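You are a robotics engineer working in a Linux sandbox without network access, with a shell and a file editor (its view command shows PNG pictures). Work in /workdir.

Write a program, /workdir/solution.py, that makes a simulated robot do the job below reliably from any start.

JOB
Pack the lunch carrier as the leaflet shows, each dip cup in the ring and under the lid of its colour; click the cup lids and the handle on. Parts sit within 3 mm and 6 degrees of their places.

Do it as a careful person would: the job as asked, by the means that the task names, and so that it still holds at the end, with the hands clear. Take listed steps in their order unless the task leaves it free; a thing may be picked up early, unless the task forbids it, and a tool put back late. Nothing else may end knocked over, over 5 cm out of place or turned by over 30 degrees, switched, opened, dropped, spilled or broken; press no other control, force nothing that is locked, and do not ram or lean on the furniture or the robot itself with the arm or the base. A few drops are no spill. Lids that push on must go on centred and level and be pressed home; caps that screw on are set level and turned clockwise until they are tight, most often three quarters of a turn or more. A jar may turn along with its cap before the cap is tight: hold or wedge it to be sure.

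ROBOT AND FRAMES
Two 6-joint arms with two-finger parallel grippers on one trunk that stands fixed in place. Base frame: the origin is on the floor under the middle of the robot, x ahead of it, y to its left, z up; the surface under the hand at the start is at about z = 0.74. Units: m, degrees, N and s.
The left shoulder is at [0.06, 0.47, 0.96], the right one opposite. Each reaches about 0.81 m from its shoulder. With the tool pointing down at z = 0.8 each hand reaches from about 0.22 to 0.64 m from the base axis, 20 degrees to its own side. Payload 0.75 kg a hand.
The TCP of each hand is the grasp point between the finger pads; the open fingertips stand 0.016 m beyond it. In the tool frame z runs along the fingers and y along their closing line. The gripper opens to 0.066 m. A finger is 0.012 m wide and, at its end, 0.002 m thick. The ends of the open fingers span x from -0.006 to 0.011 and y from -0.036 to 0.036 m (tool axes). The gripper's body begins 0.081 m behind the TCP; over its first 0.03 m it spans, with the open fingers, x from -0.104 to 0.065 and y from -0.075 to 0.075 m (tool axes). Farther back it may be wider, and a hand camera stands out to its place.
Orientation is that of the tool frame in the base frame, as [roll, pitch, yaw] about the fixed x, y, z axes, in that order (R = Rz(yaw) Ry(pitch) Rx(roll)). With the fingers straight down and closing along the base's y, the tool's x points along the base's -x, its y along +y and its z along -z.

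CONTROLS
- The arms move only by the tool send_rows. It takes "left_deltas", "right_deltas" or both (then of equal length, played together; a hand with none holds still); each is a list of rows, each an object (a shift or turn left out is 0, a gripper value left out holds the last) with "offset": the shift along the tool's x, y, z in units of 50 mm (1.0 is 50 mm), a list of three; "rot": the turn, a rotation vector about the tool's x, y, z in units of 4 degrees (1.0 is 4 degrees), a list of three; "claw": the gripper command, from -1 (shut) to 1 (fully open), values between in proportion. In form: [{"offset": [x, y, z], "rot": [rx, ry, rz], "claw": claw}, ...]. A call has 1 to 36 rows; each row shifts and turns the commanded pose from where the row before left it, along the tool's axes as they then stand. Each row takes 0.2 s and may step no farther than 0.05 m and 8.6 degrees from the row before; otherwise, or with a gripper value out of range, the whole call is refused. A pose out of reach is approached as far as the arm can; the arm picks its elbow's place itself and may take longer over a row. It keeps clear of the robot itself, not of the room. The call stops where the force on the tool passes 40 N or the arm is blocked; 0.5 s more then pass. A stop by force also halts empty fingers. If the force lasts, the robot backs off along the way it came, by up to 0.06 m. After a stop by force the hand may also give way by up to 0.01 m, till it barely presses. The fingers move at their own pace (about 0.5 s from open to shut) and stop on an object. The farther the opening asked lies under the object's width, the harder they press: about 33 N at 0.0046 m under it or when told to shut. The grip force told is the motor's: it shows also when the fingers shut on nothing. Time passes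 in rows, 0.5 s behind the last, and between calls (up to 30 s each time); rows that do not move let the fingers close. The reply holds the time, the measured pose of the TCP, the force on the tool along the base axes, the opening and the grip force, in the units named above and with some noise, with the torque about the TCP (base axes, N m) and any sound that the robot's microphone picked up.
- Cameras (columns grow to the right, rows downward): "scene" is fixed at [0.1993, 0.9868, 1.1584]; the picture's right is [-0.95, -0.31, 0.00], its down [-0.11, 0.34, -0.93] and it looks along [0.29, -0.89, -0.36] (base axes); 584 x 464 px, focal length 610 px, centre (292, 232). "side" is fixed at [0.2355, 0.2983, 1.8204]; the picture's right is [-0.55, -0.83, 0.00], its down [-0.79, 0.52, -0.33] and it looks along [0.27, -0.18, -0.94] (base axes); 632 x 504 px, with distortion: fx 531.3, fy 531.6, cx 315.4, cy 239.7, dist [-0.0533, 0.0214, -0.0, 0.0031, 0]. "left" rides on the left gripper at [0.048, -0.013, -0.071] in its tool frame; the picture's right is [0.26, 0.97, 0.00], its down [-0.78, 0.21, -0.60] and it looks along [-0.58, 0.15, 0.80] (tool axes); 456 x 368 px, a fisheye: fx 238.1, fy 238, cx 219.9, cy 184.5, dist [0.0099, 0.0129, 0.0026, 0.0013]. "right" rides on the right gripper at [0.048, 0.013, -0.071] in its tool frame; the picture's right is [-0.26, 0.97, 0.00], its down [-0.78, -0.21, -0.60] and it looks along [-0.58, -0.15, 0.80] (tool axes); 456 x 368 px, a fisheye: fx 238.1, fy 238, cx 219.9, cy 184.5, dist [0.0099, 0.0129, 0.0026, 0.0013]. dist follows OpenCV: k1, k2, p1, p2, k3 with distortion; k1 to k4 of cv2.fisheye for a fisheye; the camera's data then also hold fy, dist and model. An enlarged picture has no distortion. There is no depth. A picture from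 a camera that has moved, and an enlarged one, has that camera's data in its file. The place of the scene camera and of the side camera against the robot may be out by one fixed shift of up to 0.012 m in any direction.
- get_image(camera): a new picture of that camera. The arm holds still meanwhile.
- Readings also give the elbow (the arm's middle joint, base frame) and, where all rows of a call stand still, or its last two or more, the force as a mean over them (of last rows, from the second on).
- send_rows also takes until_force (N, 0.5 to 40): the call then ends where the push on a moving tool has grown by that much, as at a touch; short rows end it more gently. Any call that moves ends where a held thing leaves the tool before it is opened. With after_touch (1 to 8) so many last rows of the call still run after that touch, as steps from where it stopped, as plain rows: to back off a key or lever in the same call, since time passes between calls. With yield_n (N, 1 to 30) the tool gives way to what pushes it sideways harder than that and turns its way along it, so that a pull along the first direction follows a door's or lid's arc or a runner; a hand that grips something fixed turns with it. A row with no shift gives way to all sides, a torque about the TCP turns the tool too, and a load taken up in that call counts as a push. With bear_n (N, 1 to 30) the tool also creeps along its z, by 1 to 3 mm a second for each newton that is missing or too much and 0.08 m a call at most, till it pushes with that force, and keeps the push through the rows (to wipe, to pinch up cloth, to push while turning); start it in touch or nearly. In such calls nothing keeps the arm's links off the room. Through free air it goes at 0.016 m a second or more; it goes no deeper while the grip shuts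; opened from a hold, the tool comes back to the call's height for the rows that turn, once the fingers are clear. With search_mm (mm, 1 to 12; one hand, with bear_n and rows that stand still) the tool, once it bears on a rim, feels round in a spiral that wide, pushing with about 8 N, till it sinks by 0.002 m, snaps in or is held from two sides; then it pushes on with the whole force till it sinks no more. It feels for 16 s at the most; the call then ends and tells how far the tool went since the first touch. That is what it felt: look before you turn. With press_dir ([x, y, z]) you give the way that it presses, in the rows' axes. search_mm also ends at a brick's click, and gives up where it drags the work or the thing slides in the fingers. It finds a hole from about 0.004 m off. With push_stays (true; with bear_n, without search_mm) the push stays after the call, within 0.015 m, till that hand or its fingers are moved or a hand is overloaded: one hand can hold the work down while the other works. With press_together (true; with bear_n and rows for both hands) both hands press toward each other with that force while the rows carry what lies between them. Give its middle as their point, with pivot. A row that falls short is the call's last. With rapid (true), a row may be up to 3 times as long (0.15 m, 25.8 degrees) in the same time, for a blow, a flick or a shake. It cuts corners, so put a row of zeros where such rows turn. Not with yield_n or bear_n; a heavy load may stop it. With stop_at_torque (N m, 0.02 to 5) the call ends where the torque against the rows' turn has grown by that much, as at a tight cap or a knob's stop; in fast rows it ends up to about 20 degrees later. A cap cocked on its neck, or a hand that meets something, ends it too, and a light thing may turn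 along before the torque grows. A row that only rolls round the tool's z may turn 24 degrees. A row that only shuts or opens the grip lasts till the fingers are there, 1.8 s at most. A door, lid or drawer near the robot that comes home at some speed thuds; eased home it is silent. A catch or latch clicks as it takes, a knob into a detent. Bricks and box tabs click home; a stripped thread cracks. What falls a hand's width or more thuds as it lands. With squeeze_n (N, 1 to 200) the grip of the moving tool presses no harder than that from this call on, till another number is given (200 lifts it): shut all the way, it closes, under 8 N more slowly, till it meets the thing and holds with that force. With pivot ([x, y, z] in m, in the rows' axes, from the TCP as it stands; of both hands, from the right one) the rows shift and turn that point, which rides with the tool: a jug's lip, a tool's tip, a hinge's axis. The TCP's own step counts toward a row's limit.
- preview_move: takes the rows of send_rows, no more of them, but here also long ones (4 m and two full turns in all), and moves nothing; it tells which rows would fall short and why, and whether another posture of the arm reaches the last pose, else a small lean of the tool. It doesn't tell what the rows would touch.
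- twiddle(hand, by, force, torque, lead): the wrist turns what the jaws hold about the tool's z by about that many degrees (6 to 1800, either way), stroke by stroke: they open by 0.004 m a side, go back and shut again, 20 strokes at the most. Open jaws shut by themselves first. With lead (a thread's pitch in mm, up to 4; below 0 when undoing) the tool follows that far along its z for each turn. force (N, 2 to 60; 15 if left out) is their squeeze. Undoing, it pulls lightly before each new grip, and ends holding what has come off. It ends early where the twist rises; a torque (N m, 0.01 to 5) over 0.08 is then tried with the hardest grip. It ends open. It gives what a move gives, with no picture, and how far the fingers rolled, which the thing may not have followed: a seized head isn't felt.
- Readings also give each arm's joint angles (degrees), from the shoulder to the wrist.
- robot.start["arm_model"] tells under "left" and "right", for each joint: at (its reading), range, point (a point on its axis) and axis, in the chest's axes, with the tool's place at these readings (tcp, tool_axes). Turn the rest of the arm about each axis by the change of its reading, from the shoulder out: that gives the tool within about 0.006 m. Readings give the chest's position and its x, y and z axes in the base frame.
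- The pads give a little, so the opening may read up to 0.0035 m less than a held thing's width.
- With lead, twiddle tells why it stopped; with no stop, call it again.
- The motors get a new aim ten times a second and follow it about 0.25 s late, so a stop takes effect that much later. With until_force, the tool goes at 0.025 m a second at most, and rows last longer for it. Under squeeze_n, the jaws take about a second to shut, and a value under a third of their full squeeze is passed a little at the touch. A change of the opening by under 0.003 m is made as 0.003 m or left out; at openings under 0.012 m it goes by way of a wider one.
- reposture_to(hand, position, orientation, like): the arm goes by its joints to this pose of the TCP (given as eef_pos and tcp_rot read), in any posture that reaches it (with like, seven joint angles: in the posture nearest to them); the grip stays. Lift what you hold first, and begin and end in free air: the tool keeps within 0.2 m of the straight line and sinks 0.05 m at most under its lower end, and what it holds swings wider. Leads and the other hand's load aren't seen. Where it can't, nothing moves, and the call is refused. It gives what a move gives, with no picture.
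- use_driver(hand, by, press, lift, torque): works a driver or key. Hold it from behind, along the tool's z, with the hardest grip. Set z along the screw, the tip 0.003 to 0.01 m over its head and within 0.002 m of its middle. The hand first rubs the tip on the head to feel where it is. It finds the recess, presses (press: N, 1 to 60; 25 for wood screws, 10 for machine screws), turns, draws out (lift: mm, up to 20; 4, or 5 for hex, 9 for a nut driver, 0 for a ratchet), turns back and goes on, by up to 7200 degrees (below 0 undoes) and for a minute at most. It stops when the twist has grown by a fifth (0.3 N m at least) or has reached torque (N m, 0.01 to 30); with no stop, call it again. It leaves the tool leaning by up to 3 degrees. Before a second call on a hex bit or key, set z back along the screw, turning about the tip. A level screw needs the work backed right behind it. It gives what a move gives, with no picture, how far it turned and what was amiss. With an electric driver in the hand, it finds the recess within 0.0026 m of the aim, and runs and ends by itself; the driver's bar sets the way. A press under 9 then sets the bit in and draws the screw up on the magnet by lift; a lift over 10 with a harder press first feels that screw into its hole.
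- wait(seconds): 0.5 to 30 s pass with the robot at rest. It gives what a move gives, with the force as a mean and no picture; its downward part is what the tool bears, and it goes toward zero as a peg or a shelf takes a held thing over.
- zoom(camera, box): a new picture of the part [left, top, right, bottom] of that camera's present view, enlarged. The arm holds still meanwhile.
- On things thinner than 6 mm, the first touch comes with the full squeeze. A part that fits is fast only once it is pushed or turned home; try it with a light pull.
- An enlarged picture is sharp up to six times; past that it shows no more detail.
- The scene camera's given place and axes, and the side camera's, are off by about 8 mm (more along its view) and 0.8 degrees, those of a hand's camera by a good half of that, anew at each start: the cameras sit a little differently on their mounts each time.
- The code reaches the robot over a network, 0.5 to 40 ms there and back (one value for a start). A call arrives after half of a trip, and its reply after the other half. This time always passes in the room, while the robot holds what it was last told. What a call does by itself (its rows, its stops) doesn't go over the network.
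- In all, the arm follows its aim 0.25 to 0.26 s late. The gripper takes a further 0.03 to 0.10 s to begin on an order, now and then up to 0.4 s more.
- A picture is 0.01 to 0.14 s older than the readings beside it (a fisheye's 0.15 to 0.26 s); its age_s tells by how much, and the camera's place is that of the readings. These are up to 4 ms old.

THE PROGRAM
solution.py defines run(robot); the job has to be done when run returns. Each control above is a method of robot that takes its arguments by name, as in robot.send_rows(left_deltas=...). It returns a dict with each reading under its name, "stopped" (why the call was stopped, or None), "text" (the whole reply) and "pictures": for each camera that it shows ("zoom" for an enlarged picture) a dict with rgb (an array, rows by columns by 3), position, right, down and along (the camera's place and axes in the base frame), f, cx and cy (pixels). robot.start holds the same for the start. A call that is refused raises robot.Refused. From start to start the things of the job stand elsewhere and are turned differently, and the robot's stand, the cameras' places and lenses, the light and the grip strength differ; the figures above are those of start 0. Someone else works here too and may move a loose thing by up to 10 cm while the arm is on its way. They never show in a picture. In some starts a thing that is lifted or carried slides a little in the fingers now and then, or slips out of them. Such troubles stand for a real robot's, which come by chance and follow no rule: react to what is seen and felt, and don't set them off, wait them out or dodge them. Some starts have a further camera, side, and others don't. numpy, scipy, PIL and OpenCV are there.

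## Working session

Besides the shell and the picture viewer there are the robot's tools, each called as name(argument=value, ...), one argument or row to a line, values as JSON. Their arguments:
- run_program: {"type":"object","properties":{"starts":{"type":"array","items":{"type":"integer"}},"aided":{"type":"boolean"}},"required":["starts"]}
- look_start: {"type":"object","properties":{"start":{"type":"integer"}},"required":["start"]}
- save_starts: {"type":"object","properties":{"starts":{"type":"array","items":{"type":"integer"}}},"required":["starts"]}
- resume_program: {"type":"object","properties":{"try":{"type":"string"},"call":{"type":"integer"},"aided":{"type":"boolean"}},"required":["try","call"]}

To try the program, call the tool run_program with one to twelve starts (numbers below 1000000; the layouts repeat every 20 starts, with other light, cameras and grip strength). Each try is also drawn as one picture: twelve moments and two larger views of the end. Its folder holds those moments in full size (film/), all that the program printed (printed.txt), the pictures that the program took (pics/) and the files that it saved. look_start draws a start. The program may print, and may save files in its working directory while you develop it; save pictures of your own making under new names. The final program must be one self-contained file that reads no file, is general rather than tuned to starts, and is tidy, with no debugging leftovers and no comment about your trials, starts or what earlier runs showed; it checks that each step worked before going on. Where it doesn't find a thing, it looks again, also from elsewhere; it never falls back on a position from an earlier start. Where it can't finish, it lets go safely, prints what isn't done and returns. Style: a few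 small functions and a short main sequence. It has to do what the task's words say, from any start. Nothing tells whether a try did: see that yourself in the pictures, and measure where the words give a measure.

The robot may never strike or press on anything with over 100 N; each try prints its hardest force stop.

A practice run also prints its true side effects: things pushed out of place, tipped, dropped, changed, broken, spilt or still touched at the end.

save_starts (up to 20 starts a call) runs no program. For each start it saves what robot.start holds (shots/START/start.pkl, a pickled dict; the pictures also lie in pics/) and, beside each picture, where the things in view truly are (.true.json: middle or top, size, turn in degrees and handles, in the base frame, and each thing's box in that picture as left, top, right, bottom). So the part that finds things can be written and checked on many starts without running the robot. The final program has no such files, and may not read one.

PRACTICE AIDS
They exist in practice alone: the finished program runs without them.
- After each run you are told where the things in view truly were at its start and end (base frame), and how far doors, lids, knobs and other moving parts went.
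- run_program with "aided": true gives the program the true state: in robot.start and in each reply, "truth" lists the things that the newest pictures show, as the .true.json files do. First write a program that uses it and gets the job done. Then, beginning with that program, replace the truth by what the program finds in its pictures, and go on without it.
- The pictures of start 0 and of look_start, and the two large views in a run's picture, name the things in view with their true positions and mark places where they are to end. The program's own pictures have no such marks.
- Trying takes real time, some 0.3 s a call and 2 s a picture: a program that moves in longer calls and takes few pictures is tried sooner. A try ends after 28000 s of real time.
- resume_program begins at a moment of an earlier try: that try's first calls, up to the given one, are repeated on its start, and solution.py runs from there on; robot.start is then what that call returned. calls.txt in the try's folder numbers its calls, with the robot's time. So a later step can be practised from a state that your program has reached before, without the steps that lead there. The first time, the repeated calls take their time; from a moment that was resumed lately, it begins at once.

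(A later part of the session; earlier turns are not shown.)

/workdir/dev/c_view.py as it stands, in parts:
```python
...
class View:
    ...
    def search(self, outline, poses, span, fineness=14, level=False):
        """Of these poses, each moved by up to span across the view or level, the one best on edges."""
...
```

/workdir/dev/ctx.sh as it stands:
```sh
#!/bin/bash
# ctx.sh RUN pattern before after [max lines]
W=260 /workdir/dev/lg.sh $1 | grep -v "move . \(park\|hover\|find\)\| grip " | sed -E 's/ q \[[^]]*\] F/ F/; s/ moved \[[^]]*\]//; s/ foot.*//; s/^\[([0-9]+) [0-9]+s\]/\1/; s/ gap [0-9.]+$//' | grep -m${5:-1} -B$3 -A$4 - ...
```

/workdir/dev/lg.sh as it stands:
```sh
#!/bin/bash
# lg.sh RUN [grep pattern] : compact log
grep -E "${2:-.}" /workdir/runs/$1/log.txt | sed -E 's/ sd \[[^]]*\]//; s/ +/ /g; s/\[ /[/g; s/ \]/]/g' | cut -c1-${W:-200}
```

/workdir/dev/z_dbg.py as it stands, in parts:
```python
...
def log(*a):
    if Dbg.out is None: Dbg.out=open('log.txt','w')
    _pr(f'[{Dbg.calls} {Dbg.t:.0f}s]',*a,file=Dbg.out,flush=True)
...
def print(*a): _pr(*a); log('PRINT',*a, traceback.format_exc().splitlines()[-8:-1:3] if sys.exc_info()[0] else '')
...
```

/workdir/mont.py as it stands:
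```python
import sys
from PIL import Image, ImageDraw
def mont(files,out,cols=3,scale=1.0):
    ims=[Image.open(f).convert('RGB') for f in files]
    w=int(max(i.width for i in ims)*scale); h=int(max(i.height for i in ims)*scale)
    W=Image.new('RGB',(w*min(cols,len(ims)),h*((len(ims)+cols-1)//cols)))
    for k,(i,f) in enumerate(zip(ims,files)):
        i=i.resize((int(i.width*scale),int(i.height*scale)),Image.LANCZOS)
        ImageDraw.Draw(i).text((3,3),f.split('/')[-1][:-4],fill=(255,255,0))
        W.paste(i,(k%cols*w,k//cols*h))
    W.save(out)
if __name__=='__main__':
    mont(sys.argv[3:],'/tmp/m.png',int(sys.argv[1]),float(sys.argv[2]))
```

run_program(
  starts=[14,15,16,17,18,19,28,32],
  aided=true,
)

```text
start 14: the program ran to its end; ended at 891 s after 564 calls; force stops 0; side effects: none; picture: runs/036_start14/film.png
truly, at the start (base frame, m): carrier frame middle [0.512, 0.129, 0.824], turned 17.0 degrees; blue rice tin middle [0.361, 0.509, 0.769], turned 69.0 degrees; red adobo tin middle [0.561, 0.469, 0.769], turned -179.0 degrees; yellow dip tin middle [0.4, -0.095, 0.769], turned -90.0 degrees; red dip cup middle [0.593, 0.365, 0.757], turned 12.0 degrees; yellow dip cup middle [0.332, 0.329, 0.757], turned -64.0 degrees; green dip cup middle [0.493, 0.34, 0.757], turned -90.0 degrees; carrier lid middle [0.56, -0.09, 0.759], turned -90.0 degrees; red cup lid middle [0.412, 0.365, 0.749], turned -82.0 degrees; yellow cup lid middle [0.563, -0.261, 0.749], turned 111.0 degrees; green cup lid middle [0.618, -0.231, 0.749], turned -168.0 degrees; carrier handle middle [0.403, -0.219, 0.753], turned -170.0 degrees; carrier lid tray middle [0.48, -0.14, 0.748], turned -90.0 degrees; rice and adobo tray middle [0.458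, 0.436, 0.746], turned -90.0 degrees; lunch carrier leaflet middle [0.772, 0.151, 0.873], turned -93.0 degrees
truly, at the end (base frame, m): carrier frame middle [0.338, 0.117, 0.824], turned 4.0 degrees; blue rice tin middle [0.338, 0.117, 0.772], turned 4.0 degrees; red adobo tin middle [0.338, 0.117, 0.817], turned -176.0 degrees; yellow dip tin middle [0.339, 0.118, 0.862], turned -176.0 degrees; red dip cup middle [0.368, 0.137, 0.858], turned 58.0 degrees; yellow dip cup middle [0.342, 0.084, 0.858], turned -160.0 degrees; green dip cup middle [0.309, 0.133, 0.858], turned 73.0 degrees; carrier lid middle [0.338, 0.118, 0.897], turned -71.0 degrees; red cup lid middle [0.368, 0.137, 0.871], turned -130.0 degrees; yellow cup lid middle [0.342, 0.084, 0.871], turned -2.0 degrees; green cup lid middle [0.309, 0.133, 0.871], turned -155.0 degrees; carrier handle middle [0.338, 0.117, 0.922], turned -176.0 degrees; rice and adobo tray middle [0.465, 0.434, 0.746], turned -90.0 degrees; carrier lid tray middle [0.482, -0.14, 0.748], turned -90.0 degrees
Trouble: the left arm stopped: stopped in row 6 (left hand): the held thing left the tool; the commanded pose is now the measured one.

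start 15: the program ran to its end; ended at 876 s after 550 calls; force stops 0; side effects: none; picture: runs/036_start15/film.png
truly, at the start (base frame, m): carrier frame middle [0.409, 0.072, 0.824], turned 16.0 degrees; blue rice tin middle [0.35, 0.43, 0.769], turned -90.0 degrees; red adobo tin middle [0.51, 0.43, 0.769], turned -90.0 degrees; yellow dip tin middle [0.35, -0.145, 0.769], turned -90.0 degrees; red dip cup middle [0.548, 0.3, 0.757], turned -29.0 degrees; yellow dip cup middle [0.33, 0.285, 0.757], turned -90.0 degrees; green dip cup middle [0.465, 0.285, 0.757], turned -90.0 degrees; carrier lid middle [0.51, -0.14, 0.759], turned -90.0 degrees; red cup lid middle [0.397, 0.285, 0.749], turned -90.0 degrees; yellow cup lid middle [0.5, -0.365, 0.745], turned -63.0 degrees; green cup lid middle [0.553, -0.28, 0.749], turned -102.0 degrees; carrier handle middle [0.379, -0.298, 0.755], turned 110.0 degrees; carrier lid tray middle [0.43, -0.19, 0.748], turned -90.0 degrees; rice and adobo tray middle [0.43, 0.38, 0.746], turned -90.0 degrees
truly, at the end (base frame, m): carrier frame middle [0.318, 0.089, 0.824], turned 2.0 degrees; blue rice tin middle [0.318, 0.089, 0.772], turned -177.0 degrees; red adobo tin middle [0.318, 0.089, 0.817], turned -177.0 degrees; yellow dip tin middle [0.319, 0.09, 0.862], turned 2.0 degrees; red dip cup middle [0.291, 0.072, 0.858], turned 176.0 degrees; yellow dip cup middle [0.318, 0.124, 0.858], turned 24.0 degrees; green dip cup middle [0.349, 0.073, 0.858], turned -101.0 degrees; carrier lid middle [0.318, 0.09, 0.897], turned -57.0 degrees; red cup lid middle [0.291, 0.072, 0.871], turned -118.0 degrees; yellow cup lid middle [0.318, 0.124, 0.871], turned -133.0 degrees; green cup lid middle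 [0.349, 0.073, 0.871], turned -74.0 degrees; carrier handle middle [0.318, 0.089, 0.922], turned -178.0 degrees; rice and adobo tray middle [0.43, 0.38, 0.746], turned -90.0 degrees; carrier lid tray middle [0.432, -0.188, 0.748], turned -89.0 degrees

start 16: the program ran to its end; ended at 843 s after 557 calls; force stops 0; side effects: none; picture: runs/036_start16/film.png
truly, at the start (base frame, m): carrier frame middle [0.455, 0.089, 0.824], turned 102.0 degrees; blue rice tin middle [0.45, 0.43, 0.769], turned -90.0 degrees; red adobo tin middle [0.61, 0.43, 0.769], turned -90.0 degrees; yellow dip tin middle [0.45, -0.145, 0.769], turned -90.0 degrees; red dip cup middle [0.654, 0.274, 0.757], turned -110.0 degrees; yellow dip cup middle [0.43, 0.285, 0.757], turned -90.0 degrees; green dip cup middle [0.565, 0.285, 0.757], turned -90.0 degrees; carrier lid middle [0.61, -0.14, 0.759], turned -90.0 degrees; red cup lid middle [0.497, 0.285, 0.749], turned -90.0 degrees; yellow cup lid middle [0.546, -0.372, 0.745], turned 178.0 degrees; green cup lid middle [0.641, -0.296, 0.749], turned 156.0 degrees; carrier handle middle [0.475, -0.29, 0.775], turned 0.0 degrees; carrier lid tray middle [0.53, -0.19, 0.748], turned -90.0 degrees
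truly, at the end (base frame, m): carrier frame middle [0.408, 0.049, 0.824], turned -174.0 degrees; blue rice tin middle [0.409, 0.049, 0.772], turned -174.0 degrees; red adobo tin middle [0.409, 0.048, 0.817], turned -174.0 degrees; yellow dip tin middle [0.407, 0.048, 0.862], turned 6.0 degrees; red dip cup middle [0.381, 0.028, 0.858], turned 128.0 degrees; yellow dip cup middle [0.404, 0.081, 0.858], turned 18.0 degrees; green dip cup middle [0.439, 0.034, 0.858], turned -104.0 degrees; carrier lid middle [0.407, 0.049, 0.897], turned -68.0 degrees; red cup lid middle [0.381, 0.028, 0.871], turned -115.0 degrees; yellow cup lid middle [0.404, 0.081, 0.871], turned -52.0 degrees; green cup lid middle [0.439, 0.034, 0.871], turned -138.0 degrees; carrier handle middle [0.408, 0.049, 0.922], turned 6.0 degrees; rice and adobo tray middle [0.524, 0.381, 0.746], turned -90.0 degrees; carrier lid tray middle [0.53, -0.19, 0.748], turned -90.0 degrees

start 17: the program ran to its end; ended at 843 s after 563 calls; force stops 0; side effects: none; picture: runs/036_start17/film.png
truly, at the start (base frame, m): carrier frame middle [0.502, 0.078, 0.824], turned 87.0 degrees; blue rice tin middle [0.35, 0.43, 0.769], turned -90.0 degrees; red adobo tin middle [0.51, 0.43, 0.769], turned -90.0 degrees; yellow dip tin middle [0.35, -0.145, 0.769], turned -90.0 degrees; red dip cup middle [0.562, 0.259, 0.757], turned 136.0 degrees; yellow dip cup middle [0.33, 0.285, 0.757], turned -90.0 degrees; green dip cup middle [0.457, 0.269, 0.757], turned -87.0 degrees; carrier lid middle [0.51, -0.14, 0.759], turned -90.0 degrees; red cup lid middle [0.396, 0.255, 0.749], turned -41.0 degrees; yellow cup lid middle [0.502, -0.263, 0.749], turned -22.0 degrees; green cup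 lid middle [0.576, -0.27, 0.749], turned 108.0 degrees; carrier handle middle [0.375, -0.29, 0.775], turned 0.0 degrees; carrier lid tray middle [0.43, -0.19, 0.748], turned -90.0 degrees
truly, at the end (base frame, m): carrier frame middle [0.314, 0.064, 0.824], turned -177.0 degrees; blue rice tin middle [0.314, 0.064, 0.772], turned -177.0 degrees; red adobo tin middle [0.314, 0.064, 0.817], turned -177.0 degrees; yellow dip tin middle [0.315, 0.065, 0.862], turned 3.0 degrees; red dip cup middle [0.286, 0.046, 0.858], turned 23.0 degrees; yellow dip cup middle [0.313, 0.098, 0.858], turned 10.0 degrees; green dip cup middle [0.345, 0.05, 0.858], turned -98.0 degrees; carrier lid middle [0.314, 0.064, 0.897], turned -55.0 degrees; red cup lid middle [0.286, 0.046, 0.871], turned -74.0 degrees; yellow cup lid middle [0.313, 0.098, 0.871], turned 77.0 degrees; green cup lid middle [0.345, 0.05, 0.871], turned -88.0 degrees; carrier handle middle [0.314, 0.064, 0.922], turned 3.0 degrees; rice and adobo tray middle [0.432, 0.378, 0.746], turned -90.0 degrees; carrier lid tray middle [0.43, -0.19, 0.748], turned -90.0 degrees

start 18: the program ran to its end; ended at 953 s after 606 calls; force stops 0; side effects: none; picture: runs/036_start18/film.png
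truly, at the start (base frame, m): carrier frame middle [0.371, 0.036, 0.824], turned 81.0 degrees; blue rice tin middle [0.35, 0.38, 0.769], turned -90.0 degrees; red adobo tin middle [0.51, 0.38, 0.769], turned -90.0 degrees; yellow dip tin middle [0.35, -0.195, 0.769], turned -90.0 degrees; red dip cup middle [0.569, 0.221, 0.757], turned 5.0 degrees; yellow dip cup middle [0.33, 0.235, 0.757], turned -90.0 degrees; green dip cup middle [0.465, 0.235, 0.757], turned -90.0 degrees; carrier lid middle [0.5, -0.184, 0.759], turned 80.0 degrees; red cup lid middle [0.397, 0.235, 0.749], turned -90.0 degrees; yellow cup lid middle [0.526, -0.424, 0.745], turned 98.0 degrees; green cup lid middle [0.555, -0.315, 0.749], turned -90.0 degrees; carrier handle middle [0.325, -0.359, 0.773], turned -136.0 degrees; carrier lid tray middle [0.43, -0.24, 0.748], turned -90.0 degrees; rice and adobo tray middle [0.43, 0.33, 0.746], turned -90.0 degrees; lunch carrier leaflet middle [0.714, 0.055, 0.873], turned -91.0 degrees
truly, at the end (base frame, m): carrier frame middle [0.3, 0.026, 0.824], turned -179.0 degrees; blue rice tin middle [0.3, 0.026, 0.772], turned -179.0 degrees; red adobo tin middle [0.3, 0.026, 0.817], turned -179.0 degrees; yellow dip tin middle [0.299, 0.025, 0.862], turned 1.0 degrees; red dip cup middle [0.27, 0.007, 0.858], turned -155.0 degrees; yellow dip cup middle [0.3, 0.059, 0.858], turned 37.0 degrees; green dip cup middle [0.33, 0.008, 0.858], turned -101.0 degrees; carrier lid middle [0.299, 0.024, 0.897], turned 111.0 degrees; red cup lid middle [0.27, 0.007, 0.871], turned -104.0 degrees; yellow cup lid middle [0.3, 0.059, 0.871], turned 161.0 degrees; green cup lid middle [0.33, 0.008, 0.871], turned -75.0 degrees; carrier handle middle [0.3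, 0.026, 0.922], turned 1.0 degrees; rice and adobo tray middle [0.43, 0.33, 0.746], turned -90.0 degrees; carrier lid tray middle [0.43, -0.24, 0.748], turned -90.0 degrees
Trouble: the fingers missed the yellow cap.
Trouble: the left arm stopped: out of reach.

start 19: the program ran to its end; ended at 919 s after 596 calls; force stops 0; side effects: none; picture: runs/036_start19/film.png
truly, at the start (base frame, m): carrier frame middle [0.463, 0.194, 0.824], turned 142.0 degrees; blue rice tin middle [0.35, 0.53, 0.769], turned -90.0 degrees; red adobo tin middle [0.51, 0.53, 0.769], turned -90.0 degrees; yellow dip tin middle [0.35, -0.045, 0.769], turned -90.0 degrees; red dip cup middle [0.558, 0.39, 0.757], turned -58.0 degrees; yellow dip cup middle [0.291, 0.399, 0.757], turned 162.0 degrees; green dip cup middle [0.465, 0.385, 0.757], turned -90.0 degrees; carrier lid middle [0.51, -0.04, 0.759], turned -90.0 degrees; red cup lid middle [0.383, 0.354, 0.749], turned 1.0 degrees; yellow cup lid middle [0.518, -0.142, 0.749], turned 18.0 degrees; green cup lid middle [0.563, -0.213, 0.749], turned -64.0 degrees; carrier handle middle [0.351, -0.165, 0.753], turned 175.0 degrees; carrier lid tray middle [0.43, -0.09, 0.748], turned -90.0 degrees; rice and adobo tray middle [0.43, 0.48, 0.746], turned -90.0 degrees; lunch carrier leaflet middle [0.724, 0.184, 0.873], turned -88.0 degrees
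truly, at the end (base frame, m): carrier frame middle [0.304, 0.175, 0.824], turned -178.0 degrees; blue rice tin middle [0.304, 0.175, 0.772], turned -178.0 degrees; red adobo tin middle [0.305, 0.174, 0.817], turned -177.0 degrees; yellow dip tin middle [0.304, 0.174, 0.862], turned -177.0 degrees; red dip cup middle [0.333, 0.193, 0.858], turned -32.0 degrees; yellow dip cup middle [0.306, 0.139, 0.858], turned 55.0 degrees; green dip cup middle [0.275, 0.189, 0.858], turned 62.0 degrees; carrier lid middle [0.305, 0.174, 0.897], turned -87.0 degrees; red cup lid middle [0.333, 0.193, 0.871], turned -42.0 degrees; yellow cup lid middle [0.306, 0.139, 0.871], turned -73.0 degrees; green cup lid middle [0.275, 0.189, 0.871], turned -118.0 degrees; carrier handle middle [0.304, 0.175, 0.922], turned -177.0 degrees; rice and adobo tray middle [0.431, 0.48, 0.746], turned -90.0 degrees
Trouble: the handle is not seen in the hand.

start 28: the program ran to its end; ended at 926 s after 634 calls; force stops 0; side effects: none; picture: runs/036_start28/film.png
truly, at the start (base frame, m): carrier frame middle [0.441, 0.147, 0.824], turned -108.0 degrees; blue rice tin middle [0.35, 0.48, 0.769], turned -90.0 degrees; red adobo tin middle [0.527, 0.44, 0.769], turned 1.0 degrees; yellow dip tin middle [0.35, -0.095, 0.769], turned -90.0 degrees; red dip cup middle [0.57, 0.303, 0.757], turned -4.0 degrees; yellow dip cup middle [0.285, 0.357, 0.757], turned -38.0 degrees; green dip cup middle [0.464, 0.313, 0.757], turned 39.0 degrees; carrier lid middle [0.51, -0.09, 0.759], turned -90.0 degrees; red cup lid middle [0.363, 0.358, 0.749], turned 91.0 degrees; yellow cup lid middle [0.497, -0.191, 0.749], turned 7.0 degrees; green cup lid middle [0.555, -0.215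, 0.749], turned -90.0 degrees; carrier handle middle [0.375, -0.24, 0.775], turned 0.0 degrees; carrier lid tray middle [0.43, -0.14, 0.748], turned -90.0 degrees; rice and adobo tray middle [0.43, 0.43, 0.746], turned -90.0 degrees; lunch carrier leaflet middle [0.723, 0.044, 0.873], turned -94.0 degrees
truly, at the end (base frame, m): carrier frame middle [0.315, 0.141, 0.824], turned 1.0 degrees; blue rice tin middle [0.315, 0.141, 0.772], turned -178.0 degrees; red adobo tin middle [0.315, 0.141, 0.817], turned 1.0 degrees; yellow dip tin middle [0.314, 0.14, 0.862], turned 1.0 degrees; red dip cup middle [0.285, 0.122, 0.858], turned -118.0 degrees; yellow dip cup middle [0.314, 0.174, 0.858], turned 1.0 degrees; green dip cup middle [0.344, 0.123, 0.858], turned 9.0 degrees; carrier lid middle [0.313, 0.139, 0.897], turned -121.0 degrees; red cup lid middle [0.285, 0.122, 0.871], turned 62.0 degrees; yellow cup lid middle [0.314, 0.174, 0.871], turned -122.0 degrees; green cup lid middle [0.344, 0.123, 0.871], turned 2.0 degrees; carrier handle middle [0.315, 0.141, 0.922], turned 1.0 degrees; rice and adobo tray middle [0.431, 0.433, 0.746], turned -90.0 degrees; carrier lid tray middle [0.43, -0.139, 0.748], turned -91.0 degrees
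Trouble: the yellow cap is not where it was.
Trouble: the green cap is not where it was.

start 32: the program ran to its end; ended at 843 s after 568 calls; force stops 0; side effects: none; picture: runs/036_start32/film.png
truly, at the start (base frame, m): carrier frame middle [0.576, 0.057, 0.824], turned -19.0 degrees; blue rice tin middle [0.45, 0.38, 0.769], turned -90.0 degrees; red adobo tin middle [0.61, 0.38, 0.769], turned -90.0 degrees; yellow dip tin middle [0.45, -0.195, 0.769], turned -90.0 degrees; red dip cup middle [0.649, 0.258, 0.757], turned 17.0 degrees; yellow dip cup middle [0.408, 0.212, 0.757], turned 56.0 degrees; green dip cup middle [0.565, 0.235, 0.757], turned -90.0 degrees; carrier lid middle [0.592, -0.217, 0.759], turned 0.0 degrees; red cup lid middle [0.509, 0.201, 0.749], turned -86.0 degrees; yellow cup lid middle [0.595, -0.338, 0.749], turned -90.0 degrees; green cup lid middle [0.655, -0.315, 0.749], turned -90.0 degrees; carrier handle middle [0.475, -0.34, 0.775], turned 0.0 degrees; carrier lid tray middle [0.53, -0.24, 0.748], turned -90.0 degrees
truly, at the end (base frame, m): carrier frame middle [0.391, 0.052, 0.824], turned 1.0 degrees; blue rice tin middle [0.391, 0.051, 0.772], turned -179.0 degrees; red adobo tin middle [0.391, 0.052, 0.817], turned -178.0 degrees; yellow dip tin middle [0.391, 0.053, 0.862], turned 1.0 degrees; red dip cup middle [0.363, 0.035, 0.858], turned -133.0 degrees; yellow dip cup middle [0.391, 0.086, 0.858], turned -168.0 degrees; green dip cup middle [0.422, 0.036, 0.858], turned -110.0 degrees; carrier lid middle [0.391, 0.052, 0.897], turned 63.0 degrees; red cup lid middle [0.363, 0.035, 0.871], turned -164.0 degrees; yellow cup lid middle [0.391, 0.086, 0.871], turned -165.0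 degrees; green cup lid middle [0.422, 0.036, 0.871], turned -16.0 degrees; carrier handle middle [0.391, 0.052, 0.922], turned 1.0 degrees; rice and adobo tray middle [0.535, 0.328, 0.746], turned -89.0 degrees; carrier lid tray middle [0.53, -0.239, 0.748], turned -90.0 degrees
```

```bash
cd /workdir; for r in runs/036_*; do b=$(basename $r); echo "$b snaps $(grep -c 'HEARD.*snap' $r/log.txt) other: $(grep HEARD $r/log.txt | grep -v snap | cut -c1-60 | tr '\n' ' ')"; done; dev/ctx.sh 036_start14 "PRINT Trouble" 4 6; echo; dev/ctx.sh 036_start18 "PRINT Trouble" 5 2 2; echo; dev/ctx.sh 036_start19 "PRINT Trouble" 6 3
```

```text
036_start14 snaps 4 other: 
036_start15 snaps 4 other: 
036_start16 snaps 4 other: 
036_start17 snaps 4 other: 
036_start18 snaps 4 other: 
036_start19 snaps 4 other: 
036_start28 snaps 4 other: 
036_start32 snaps 4 other: 
237 move l pick_up to [341.6 -109.9 785.8] miss [1. 1.4 -0.9] 0.2deg F [-8.7 17. 3.]
239 move l pick_up to [342.7 -108.9 825.] miss [-2.2 4.5 -18.1] 2.2deg F [0.4 -0.7 -7.4]
240 STOPPED stopped in row 6 (left hand): the held thing left the tool; the commanded pose is now the measured one
240 move l lower_on to [319.3 -62.6 1020.] miss [8.1 -11.6 -67.1] 0.4deg F [-1.5 2.5 -0.6]
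240 PRINT Trouble: the left arm stopped: stopped in row 6 (left hand): the held thing left the tool; the commanded pose is now the measured one. [' se
243 ANCHOR
244 move l let_go to [320.9 -57.3 999.5] miss [1. 1.1 -5.] 0.5deg F [-0.3 -1.3 -5.7]
249 fit#69 examine<scan yellow tin q 0.74 [329.9 -91.5 752.] yaw 90.1 lean [0.1 -6.9] | true [335. -91. 776.] yaw -90.0 tilt 7
249 plan yellow tin 2.2s left start [354. -90.8 744.] yaw 89.9 lean [-0. -0.] axis [0.0, 0.0, -1.0] goal [331.4 113.5 837.8] yaw 7.7 lean [0. 0.] clea
254 fit#70 examine<pick_up yellow tin q 0.79 [335. -86.7 747.1] yaw 90.3 lean [-0. -7.1] | true [335. -91. 776.] yaw -90.0 tilt 7
255 move l pick_up to [303.9 -44.2 848.9] miss [0.7 -0.3 1.6] 0.3deg F [-6. 11.5 0.9]

56 fit#32 examine<pick_up yellow cap q 0.72 [525.8 -423.3 740.4] yaw 105.0 lean [-1.9 -0.6] | true [526. -424. 745.] yaw 98.0 tilt 0
57 move r pick_up to [525.2 -420.9 808.4] miss [-1.2 -0.8 -0.8] 0.3deg F [-11.2 0.2 2.6]
59 fit#33 pick_up<fetch yellow cap q 0.70 [525.8 -424. 740.8] yaw 105.0 lean [-0.2 0.] | true [526. -424. 745.] yaw 98.0 tilt 0
60 move r pick_up to [524.9 -420.9 783.8] miss [0.3 -0.9 0.2] 0.3deg F [1.2 -0.2 5.2]
61 move r pick_up to [524.9 -420.8 758.8] miss [0. -1. -0.3] 0.1deg F [2.4 -1. 3.9]
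62 PRINT Trouble: the fingers missed the yellow cap. [' set_down(bench, *fetch(bench, name, [T for spot in spots for T in turned(name, spot)], 0.035))
64 move r let_go to [524.3 -421.1 807.] miss [-0.8 0.4 -5.4] 0.6deg F [-1.2 0. -7.3]
69 fit#34 examine<scan yellow cap q 0.76 [480.7 -465.7 738.3] yaw 0.0 lean [0.1 0.2] | true [481. -457. 745.] yaw 94.0 tilt 0
--
140 move l pick_up to [250.3 8.5 802.] miss [-0.1 -0.5 -0.2] 0.4deg F [3.1 -4.2 4.9]
142 fit#48 pick_up<fetch green cap q 0.74 [244.5 -0.2 735.6] yaw -120.0 lean [-0.1 0.] | true [249. 8. 745.] yaw -15.0 tilt 0
143 move l pick_up to [247.1 4.2 778.4] miss [0.8 -1.8 1.6] 0.2deg F [-5. 11.3 3.]
144 SHORT row 4 (row 4: the arm would meet the robot's body; short by 0.005 m and 0.0 degrees)
144 move l pick_up to [244.5 -0.2 753.9] miss [0.5 -0.5 4.9] 0.3deg F [-4.9 9.4 3.8]
144 PRINT Trouble: the left arm stopped: out of reach. [' self.send(poses + [poses[-1]])', ' try: _s(self,*a,**k)', ' raise Failed(f"the {self.side} a
146 ANCHOR
147 move l let_go to [250.5 8. 807.2] miss [-1.3 4.4 -10.6] 1.2deg F [6.8 -13.2 -6.1]

527 fit#157 see_past<watch frame q 0.52 [302.5 176. 739.] yaw -177.5 lean [0.2 -0.4] | true [304. 175. 824.] yaw -177.0 tilt 0
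528 fit#158 track<watch handle q 0.51 [323.3 175.4 955.8] yaw 179.8 lean [-4.7 2.7] | true [323. 171. 987.] yaw 180.0 tilt 8
528 fit#159 track<watch handle q 0.51 [323.3 175.4 955.8] yaw 179.8 lean [-4.8 2.7] | true [323. 171. 987.] yaw 180.0 tilt 8
529 move r descend to [291.8 173.2 975.2] miss [1.7 1.4 -0.3] 0.5deg F [-6.9 -14.6 1.4]
530 fit#160 track<descend handle q 0.44 [304.3 180.1 936.6] yaw -178.4 lean [-3.1 -0.1] | true [305. 177. 967.] yaw -178.0 tilt 3
530 fit#161 track<descend handle q 0.44 [304.3 180.1 936.6] yaw -178.4 lean [-3.3 -0.1] | true [305. 177. 967.] yaw -178.0 tilt 3
530 PRINT Trouble: the handle is not seen in the hand. [' File "solution.py", line 1320, in descend', ' return inv(shift(z=height) @ goal) @ track(arm
532 move l let_go to [274.8 326.1 1037.1] miss [-0.6 0.7 0.5] 0.4deg F [1.5 -2.4 -6.3]
535 move r recover to [293.1 175.3 1020.] miss [1.1 0.5 -16.6] 1.3deg F [0. -0.1 -7.5]
536 move r set_down to [339.9 -146.1 1020.] miss [1. 0. 3.2] 1.0deg F [-7.5 -8.7 -6.1]
```

View /workdir/runs/036_start19/film.png

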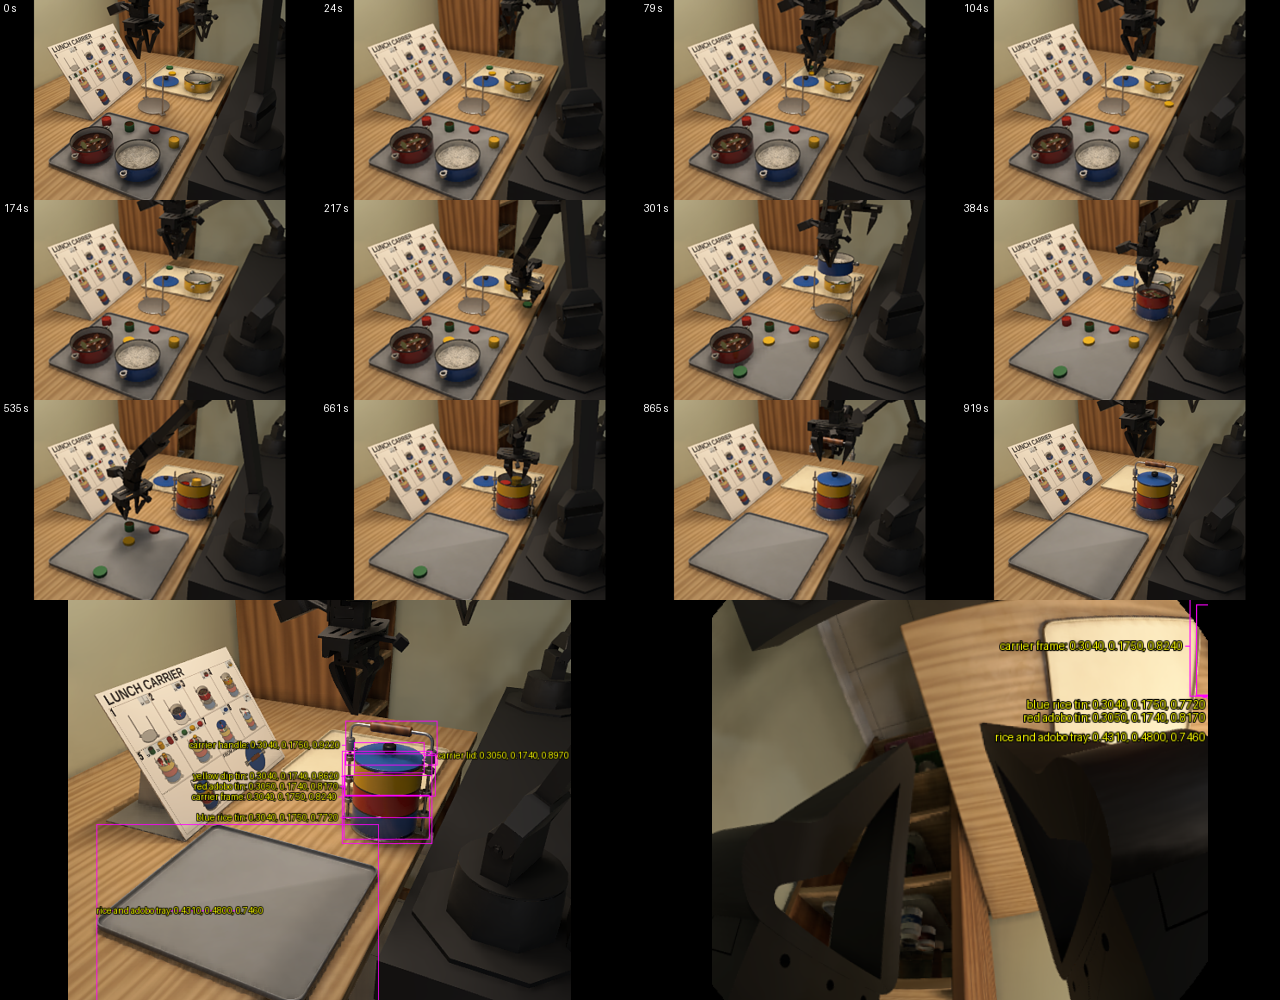

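```bash
cd /workdir; cat dev/t_q.py; python dev/t_q.py 036 2>&1 | tail -45; python mont.py 3 0.9 runs/036_start19/f0158.jpg runs/036_start19/f0160.jpg runs/036_start19/f0157.jpg
```

```text
import re,sys,glob,numpy as np,collections
D=collections.defaultdict(list)
for d in sum((glob.glob(f'/workdir/runs/{r}*') for r in sys.argv[1:]),[]):
    for l in open(d+'/log.txt'):
        m=re.search(r'fit#(\d+) (\S+) (.*) q ([\d.]+) \[([^\]]*)\].*\| true \[([^\]]*)\]',l)
        if not m: continue
        p,t=(np.array(m[k].split(),float) for k in (5,6)); name=m[3]; kind=name.split()[-1]
        if kind=='cap' and 'green' in name: kind='gcap'
        ok=np.linalg.norm(p[:2]-t[:2])<(50 if name=='handle' else 18)
        D[(m[2].split('<')[0] if m[2].startswith('track') else m[2],kind,ok)].append((float(m[4]),d[-9:].strip('_')+'#'+m[1]))
for k in sorted(D):
    v=sorted(D[k]); q=[a for a,_ in v]
    print(*k[:2],'' if k[2] else 'WRONG',len(v),' '.join(f'{a:.2f}' for a in (q[0],np.percentile(q,10),np.median(q),q[-1])),v[0][1] if k[2] else v[-1][1])
examine<find_rings tin  8 0.73 0.74 0.75 0.78 6_start14#80
examine<pick_up cap  34 0.50 0.60 0.64 0.76 6_start28#25
examine<pick_up cup  24 0.84 0.85 0.86 0.87 6_start32#105
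examine<pick_up frame  8 0.74 0.75 0.77 0.79 6_start18#55
examine<pick_up gcap  26 0.50 0.57 0.68 0.78 6_start28#43
examine<pick_up handle  9 0.62 0.66 0.68 0.77 6_start14#147
examine<pick_up lid WRONG 1 0.71 0.71 0.71 0.71 6_start28#153
examine<pick_up lid  7 0.77 0.77 0.77 0.79 6_start14#138
examine<pick_up tin  25 0.71 0.73 0.76 0.80 6_start15#66
examine<scan cap WRONG 12 0.16 0.21 0.45 0.69 6_start18#27
examine<scan cap  20 0.39 0.64 0.72 0.77 6_start28#32
examine<scan cup WRONG 8 0.22 0.22 0.30 0.48 6_start18#12
examine<scan cup  24 0.84 0.85 0.86 0.86 6_start14#10
examine<scan frame WRONG 7 0.23 0.24 0.33 0.52 6_start17#4
examine<scan frame  13 0.47 0.60 0.76 0.80 6_start19#12
examine<scan gcap WRONG 3 0.26 0.27 0.31 0.42 6_start18#49
examine<scan gcap  12 0.41 0.62 0.72 0.77 6_start28#46
examine<scan handle WRONG 7 0.21 0.27 0.39 0.42 6_start18#24
examine<scan handle  11 0.43 0.45 0.68 0.73 6_start18#25
examine<scan lid  11 0.68 0.74 0.77 0.80 6_start32#20
examine<scan tin WRONG 10 0.18 0.36 0.69 0.75 6_start16#5
examine<scan tin  34 0.28 0.57 0.72 0.80 6_start28#19
examine<scan tray WRONG 11 0.31 0.31 0.71 0.83 6_start19#17
examine<scan tray  10 0.72 0.73 0.79 0.83 6_start28#2
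examine<set_down cap  16 0.54 0.59 0.66 0.75 6_start28#24
examine<set_down frame  8 0.74 0.74 0.77 0.78 6_start15#41
examine<set_down gcap  16 0.58 0.59 0.67 0.80 6_start28#42
examine<set_down handle  1 0.67 0.67 0.67 0.67 6_start19#163
pick_up<fetch cap  33 0.60 0.67 0.71 0.78 6_start28#35
pick_up<fetch cup  24 0.84 0.85 0.86 0.86 6_start14#94
pick_up<fetch frame  8 0.70 0.71 0.74 0.78 6_start19#42
pick_up<fetch gcap  25 0.61 0.68 0.74 0.79 6_start28#49
pick_up<fetch handle  9 0.60 0.63 0.71 0.77 6_start14#148
pick_up<fetch lid  8 0.68 0.69 0.75 0.78 6_start32#150
pick_up<fetch tin  25 0.60 0.65 0.71 0.74 6_start19#46
see_past<centre_on cup  48 0.64 0.73 0.80 0.83 6_start14#132
see_past<watch frame  41 0.52 0.55 0.62 0.78 6_start19#157
track cap  91 0.40 0.61 0.65 0.78 6_start28#36
track cup  101 0.60 0.69 0.76 0.85 6_start17#111
track frame WRONG 5 0.48 0.55 0.67 0.72 6_start16#43
track frame  8 0.24 0.25 0.48 0.70 6_start14#40
track gcap  60 0.47 0.62 0.68 0.81 6_start18#150
track handle  86 0.44 0.50 0.54 0.69 6_start19#160
track lid  42 0.58 0.64 0.68 0.74 6_start15#144
track tin  180 0.63 0.65 0.68 0.75 6_start14#50
```

View /tmp/m.png

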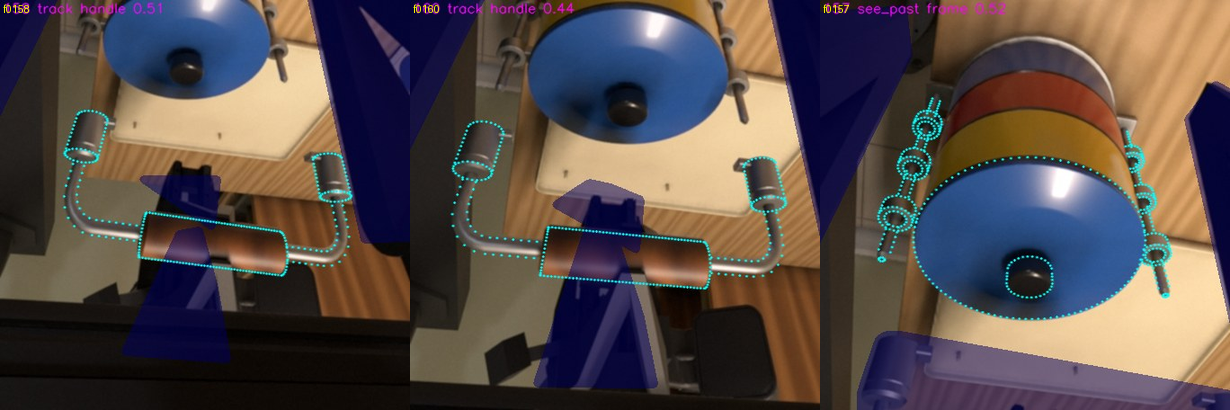

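```bash
cd /workdir; dev/ctx.sh 036_start28 "PRINT Trouble" 1 0 2; dev/lg.sh 036_start28 "fit#(24|25|32|36|43|46|153) " | cut -c1-170; python mont.py 6 0.5 runs/036_start28/f00{24,25,32,36,43,46}.jpg
```

```text
64 fit#25 examine<pick_up yellow cap q 0.50 [242.9 23.2 750.5] yaw -29.9 lean [1.5 0.5] | true [252. 32. 752.] yaw 45.0 tilt 21
64 PRINT Trouble: the yellow cap is not where it was. [' set_down(bench, *fetch(bench, name, [T for spot in spots for T in turned(name, spot)], 0.035)
--
152 fit#43 examine<pick_up green cap q 0.50 [240.2 20.3 749.6] yaw -45.2 lean [4.1 3.4] | true [248. 30. 752.] yaw -77.0 tilt 20
152 PRINT Trouble: the green cap is not where it was. [' set_down(bench, *fetch(bench, name, [T for spot in spots for T in turned(name, spot)], 0.035)
[58 83s] fit#24 examine<set_down yellow cap q 0.54 [251. 32.8 747.8] yaw -30.0 lean [1.9 3.1] moved [-1.1 1.9 7.2] | true [252. 32. 752.] yaw 45.0 tilt 21 foot [0.738, 0.
[64 95s] fit#25 examine<pick_up yellow cap q 0.50 [242.9 23.2 750.5] yaw -29.9 lean [1.5 0.5] moved [-0.6 0.1 3.4] | true [252. 32. 752.] yaw 45.0 tilt 21 foot [0.738, 0.
[98 134s] fit#32 examine<scan yellow cap q 0.39 [252.6 44. 736.7] yaw -0.1 lean [-4.1 2.3] moved [0.4 4.1 -5.5] | true [252. 32. 752.] yaw 45.0 tilt 21 foot [0.738, 0.766
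[119 167s] fit#36 track<set_down yellow cap q 0.40 [446.1 520.9 778.4] yaw -14.9 lean [0.9 3.4] moved [0.9 -1.2 -10.4] | true [445. 520. 796.] yaw 60.0 tilt 21 foot [0.78
[152 245s] fit#43 examine<pick_up green cap q 0.50 [240.2 20.3 749.6] yaw -45.2 lean [4.1 3.4] moved [0.8 0.4 0.8] | true [248. 30. 752.] yaw -77.0 tilt 20 foot [0.737, 0
[182 283s] fit#46 examine<scan green cap q 0.41 [250.7 35. 743.9] yaw -0.2 lean [-5.1 5.1] moved [1.5 -1.2 2.] | true [248. 30. 752.] yaw -77.0 tilt 20 foot [0.737, 0.767
[546 799s] fit#153 examine<pick_up lid q 0.71 [496.9 -102.3 748.6] yaw -45.0 lean [0.1 -1.6] moved [-1.8 1.1 1.4] | true [511. -89. 759.] yaw -90.0 tilt 0 foot [0.744, 0.
```

View /tmp/m.png

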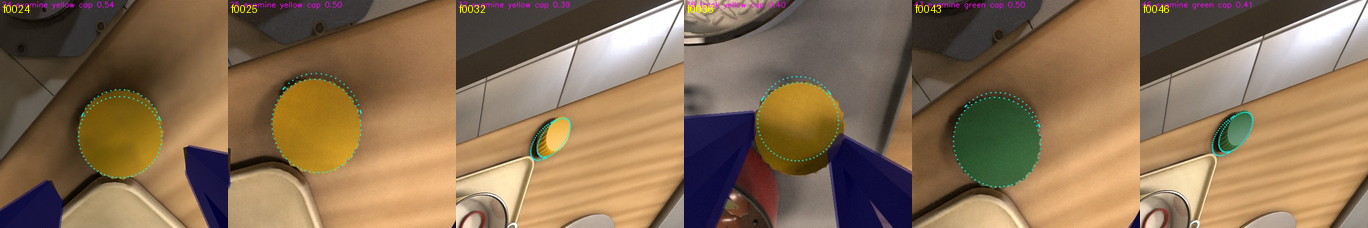

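```bash
cd /workdir; python - <<'E'
import re,glob,numpy as np,collections
D=collections.defaultdict(list)
for d in glob.glob('runs/03[456]_*'):
    for l in open(d+'/log.txt'):
        m=re.search(r'fit#(\d+) (examine\S+|see_past<watch) (.*) q ([\d.]+) \[([^\]]*)\] yaw \S+ lean \[([^\]]*)\].*\| true \[([^\]]*)\] yaw \S+ tilt (\S+)',l)
        if m and float(m[4])>(.62 if m[2][0]=='e' else .4): D[m[3].split()[-1]+(' w' if m[2][0]=='s' else '')].append((round(float(np.hypot(*map(float,m[6].split()))),1),m[8],d[-10:]+'#'+m[1]))
for k,v in D.items(): v.sort(); print(k,len(v),'med',v[len(v)//2][0],v[-4:])
E
dev/ctx.sh 036_start14 "fit#70" 0 22 | grep -v "move "
```

```text
tray 44 med 2.5 [(4.1, '0', '35_start12#4'), (4.6, '0', '034_start5#15'), (5.4, '0', '35_start13#18'), (5.9, '0', '034_start6#2')]
frame 77 med 0.4 [(0.8, '0', '36_start32#44'), (0.9, '0', '034_start6#3'), (2.9, '0', '034_start5#49'), (3.4, '0', '034_start2#4')]
tin 180 med 0.4 [(2.3, '0', '35_start13#21'), (4.5, '0', '034_start5#4'), (6.9, '7', '36_start14#69'), (7.1, '7', '36_start14#70')]
cap 292 med 0.9 [(4.7, '0', '36_start14#111'), (4.9, '0', '034_start2#136'), (5.0, '0', '36_start16#24'), (8.3, '0', '034_start6#42')]
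cup 133 med 0.7 [(1.9, '0', '36_start16#83'), (2.0, '0', '36_start14#102'), (2.0, '0', '36_start14#93'), (5.3, '0', '034_start6#110')]
lid 47 med 0.7 [(1.2, '0', '36_start18#22'), (1.4, '0', '36_start32#149'), (1.6, '0', '36_start28#153'), (2.3, '0', '35_start13#19')]
handle 43 med 0.7 [(57.3, '89', '36_start19#19'), (57.3, '91', '035_start1#178'), (57.3, '91', '035_start7#147'), (57.3, '91', '35_start13#20')]
frame w 95 med 0.4 [(1.0, '0', '35_start11#163'), (1.2, '0', '034_start6#90'), (1.2, '0', '36_start16#48'), (1.3, '0', '36_start14#73')]
254 fit#70 examine<pick_up yellow tin q 0.79 [335. -86.7 747.1] yaw 90.3 lean [-0. -7.1] | true [335. -91. 776.] yaw -90.0 tilt 7
257 fit#71 pick_up<fetch yellow tin q 0.69 [343.6 -86.1 748.6] yaw 90.4 lean [0.1 -1.6] | true [335. -91. 776.] yaw -90.0 tilt 7
267 fit#72 track<watch yellow tin q 0.71 [323.9 117.7 927.7] yaw 7.4 lean [-3.4 -0.2] | true [327. 113. 948.] yaw -173.0 tilt 2
268 fit#73 see_past<watch frame q 0.57 [336.2 117.8 745.4] yaw -171.9 lean [-0.6 1.1] | true [335. 113. 824.] yaw 8.0 tilt 0
269 fit#74 track<watch yellow tin q 0.71 [323. 116.6 925.9] yaw 7.4 lean [-3. -0.9] | true [327. 113. 948.] yaw -173.0 tilt 2
271 fit#75 track<descend yellow tin q 0.72 [334.9 116.1 905.5] yaw 8.5 lean [0.2 0.2] | true [338. 114. 927.] yaw -172.0 tilt 1
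271 MISS yellow tin h 63 [2. -0. 2.3] [-0.2 -0.2 0.4]
273 fit#76 track<descend yellow tin q 0.73 [332.8 116.5 884.8] yaw 8.3 lean [0.1 0.1] | true [336. 114. 906.] yaw -172.0 tilt 1
273 MISS yellow tin h 44 [-0. 0.7 0.5] [-0.1 -0. 0.2]
275 fit#77 track<descend yellow tin q 0.70 [332.4 115.4 871.6] yaw 7.9 lean [0.4 -0.1] | true [336. 113. 893.] yaw -172.0 tilt 1
275 MISS yellow tin h 30 [-0.5 -0.3 1.3] [-0.4 0.2 -0.1]
```

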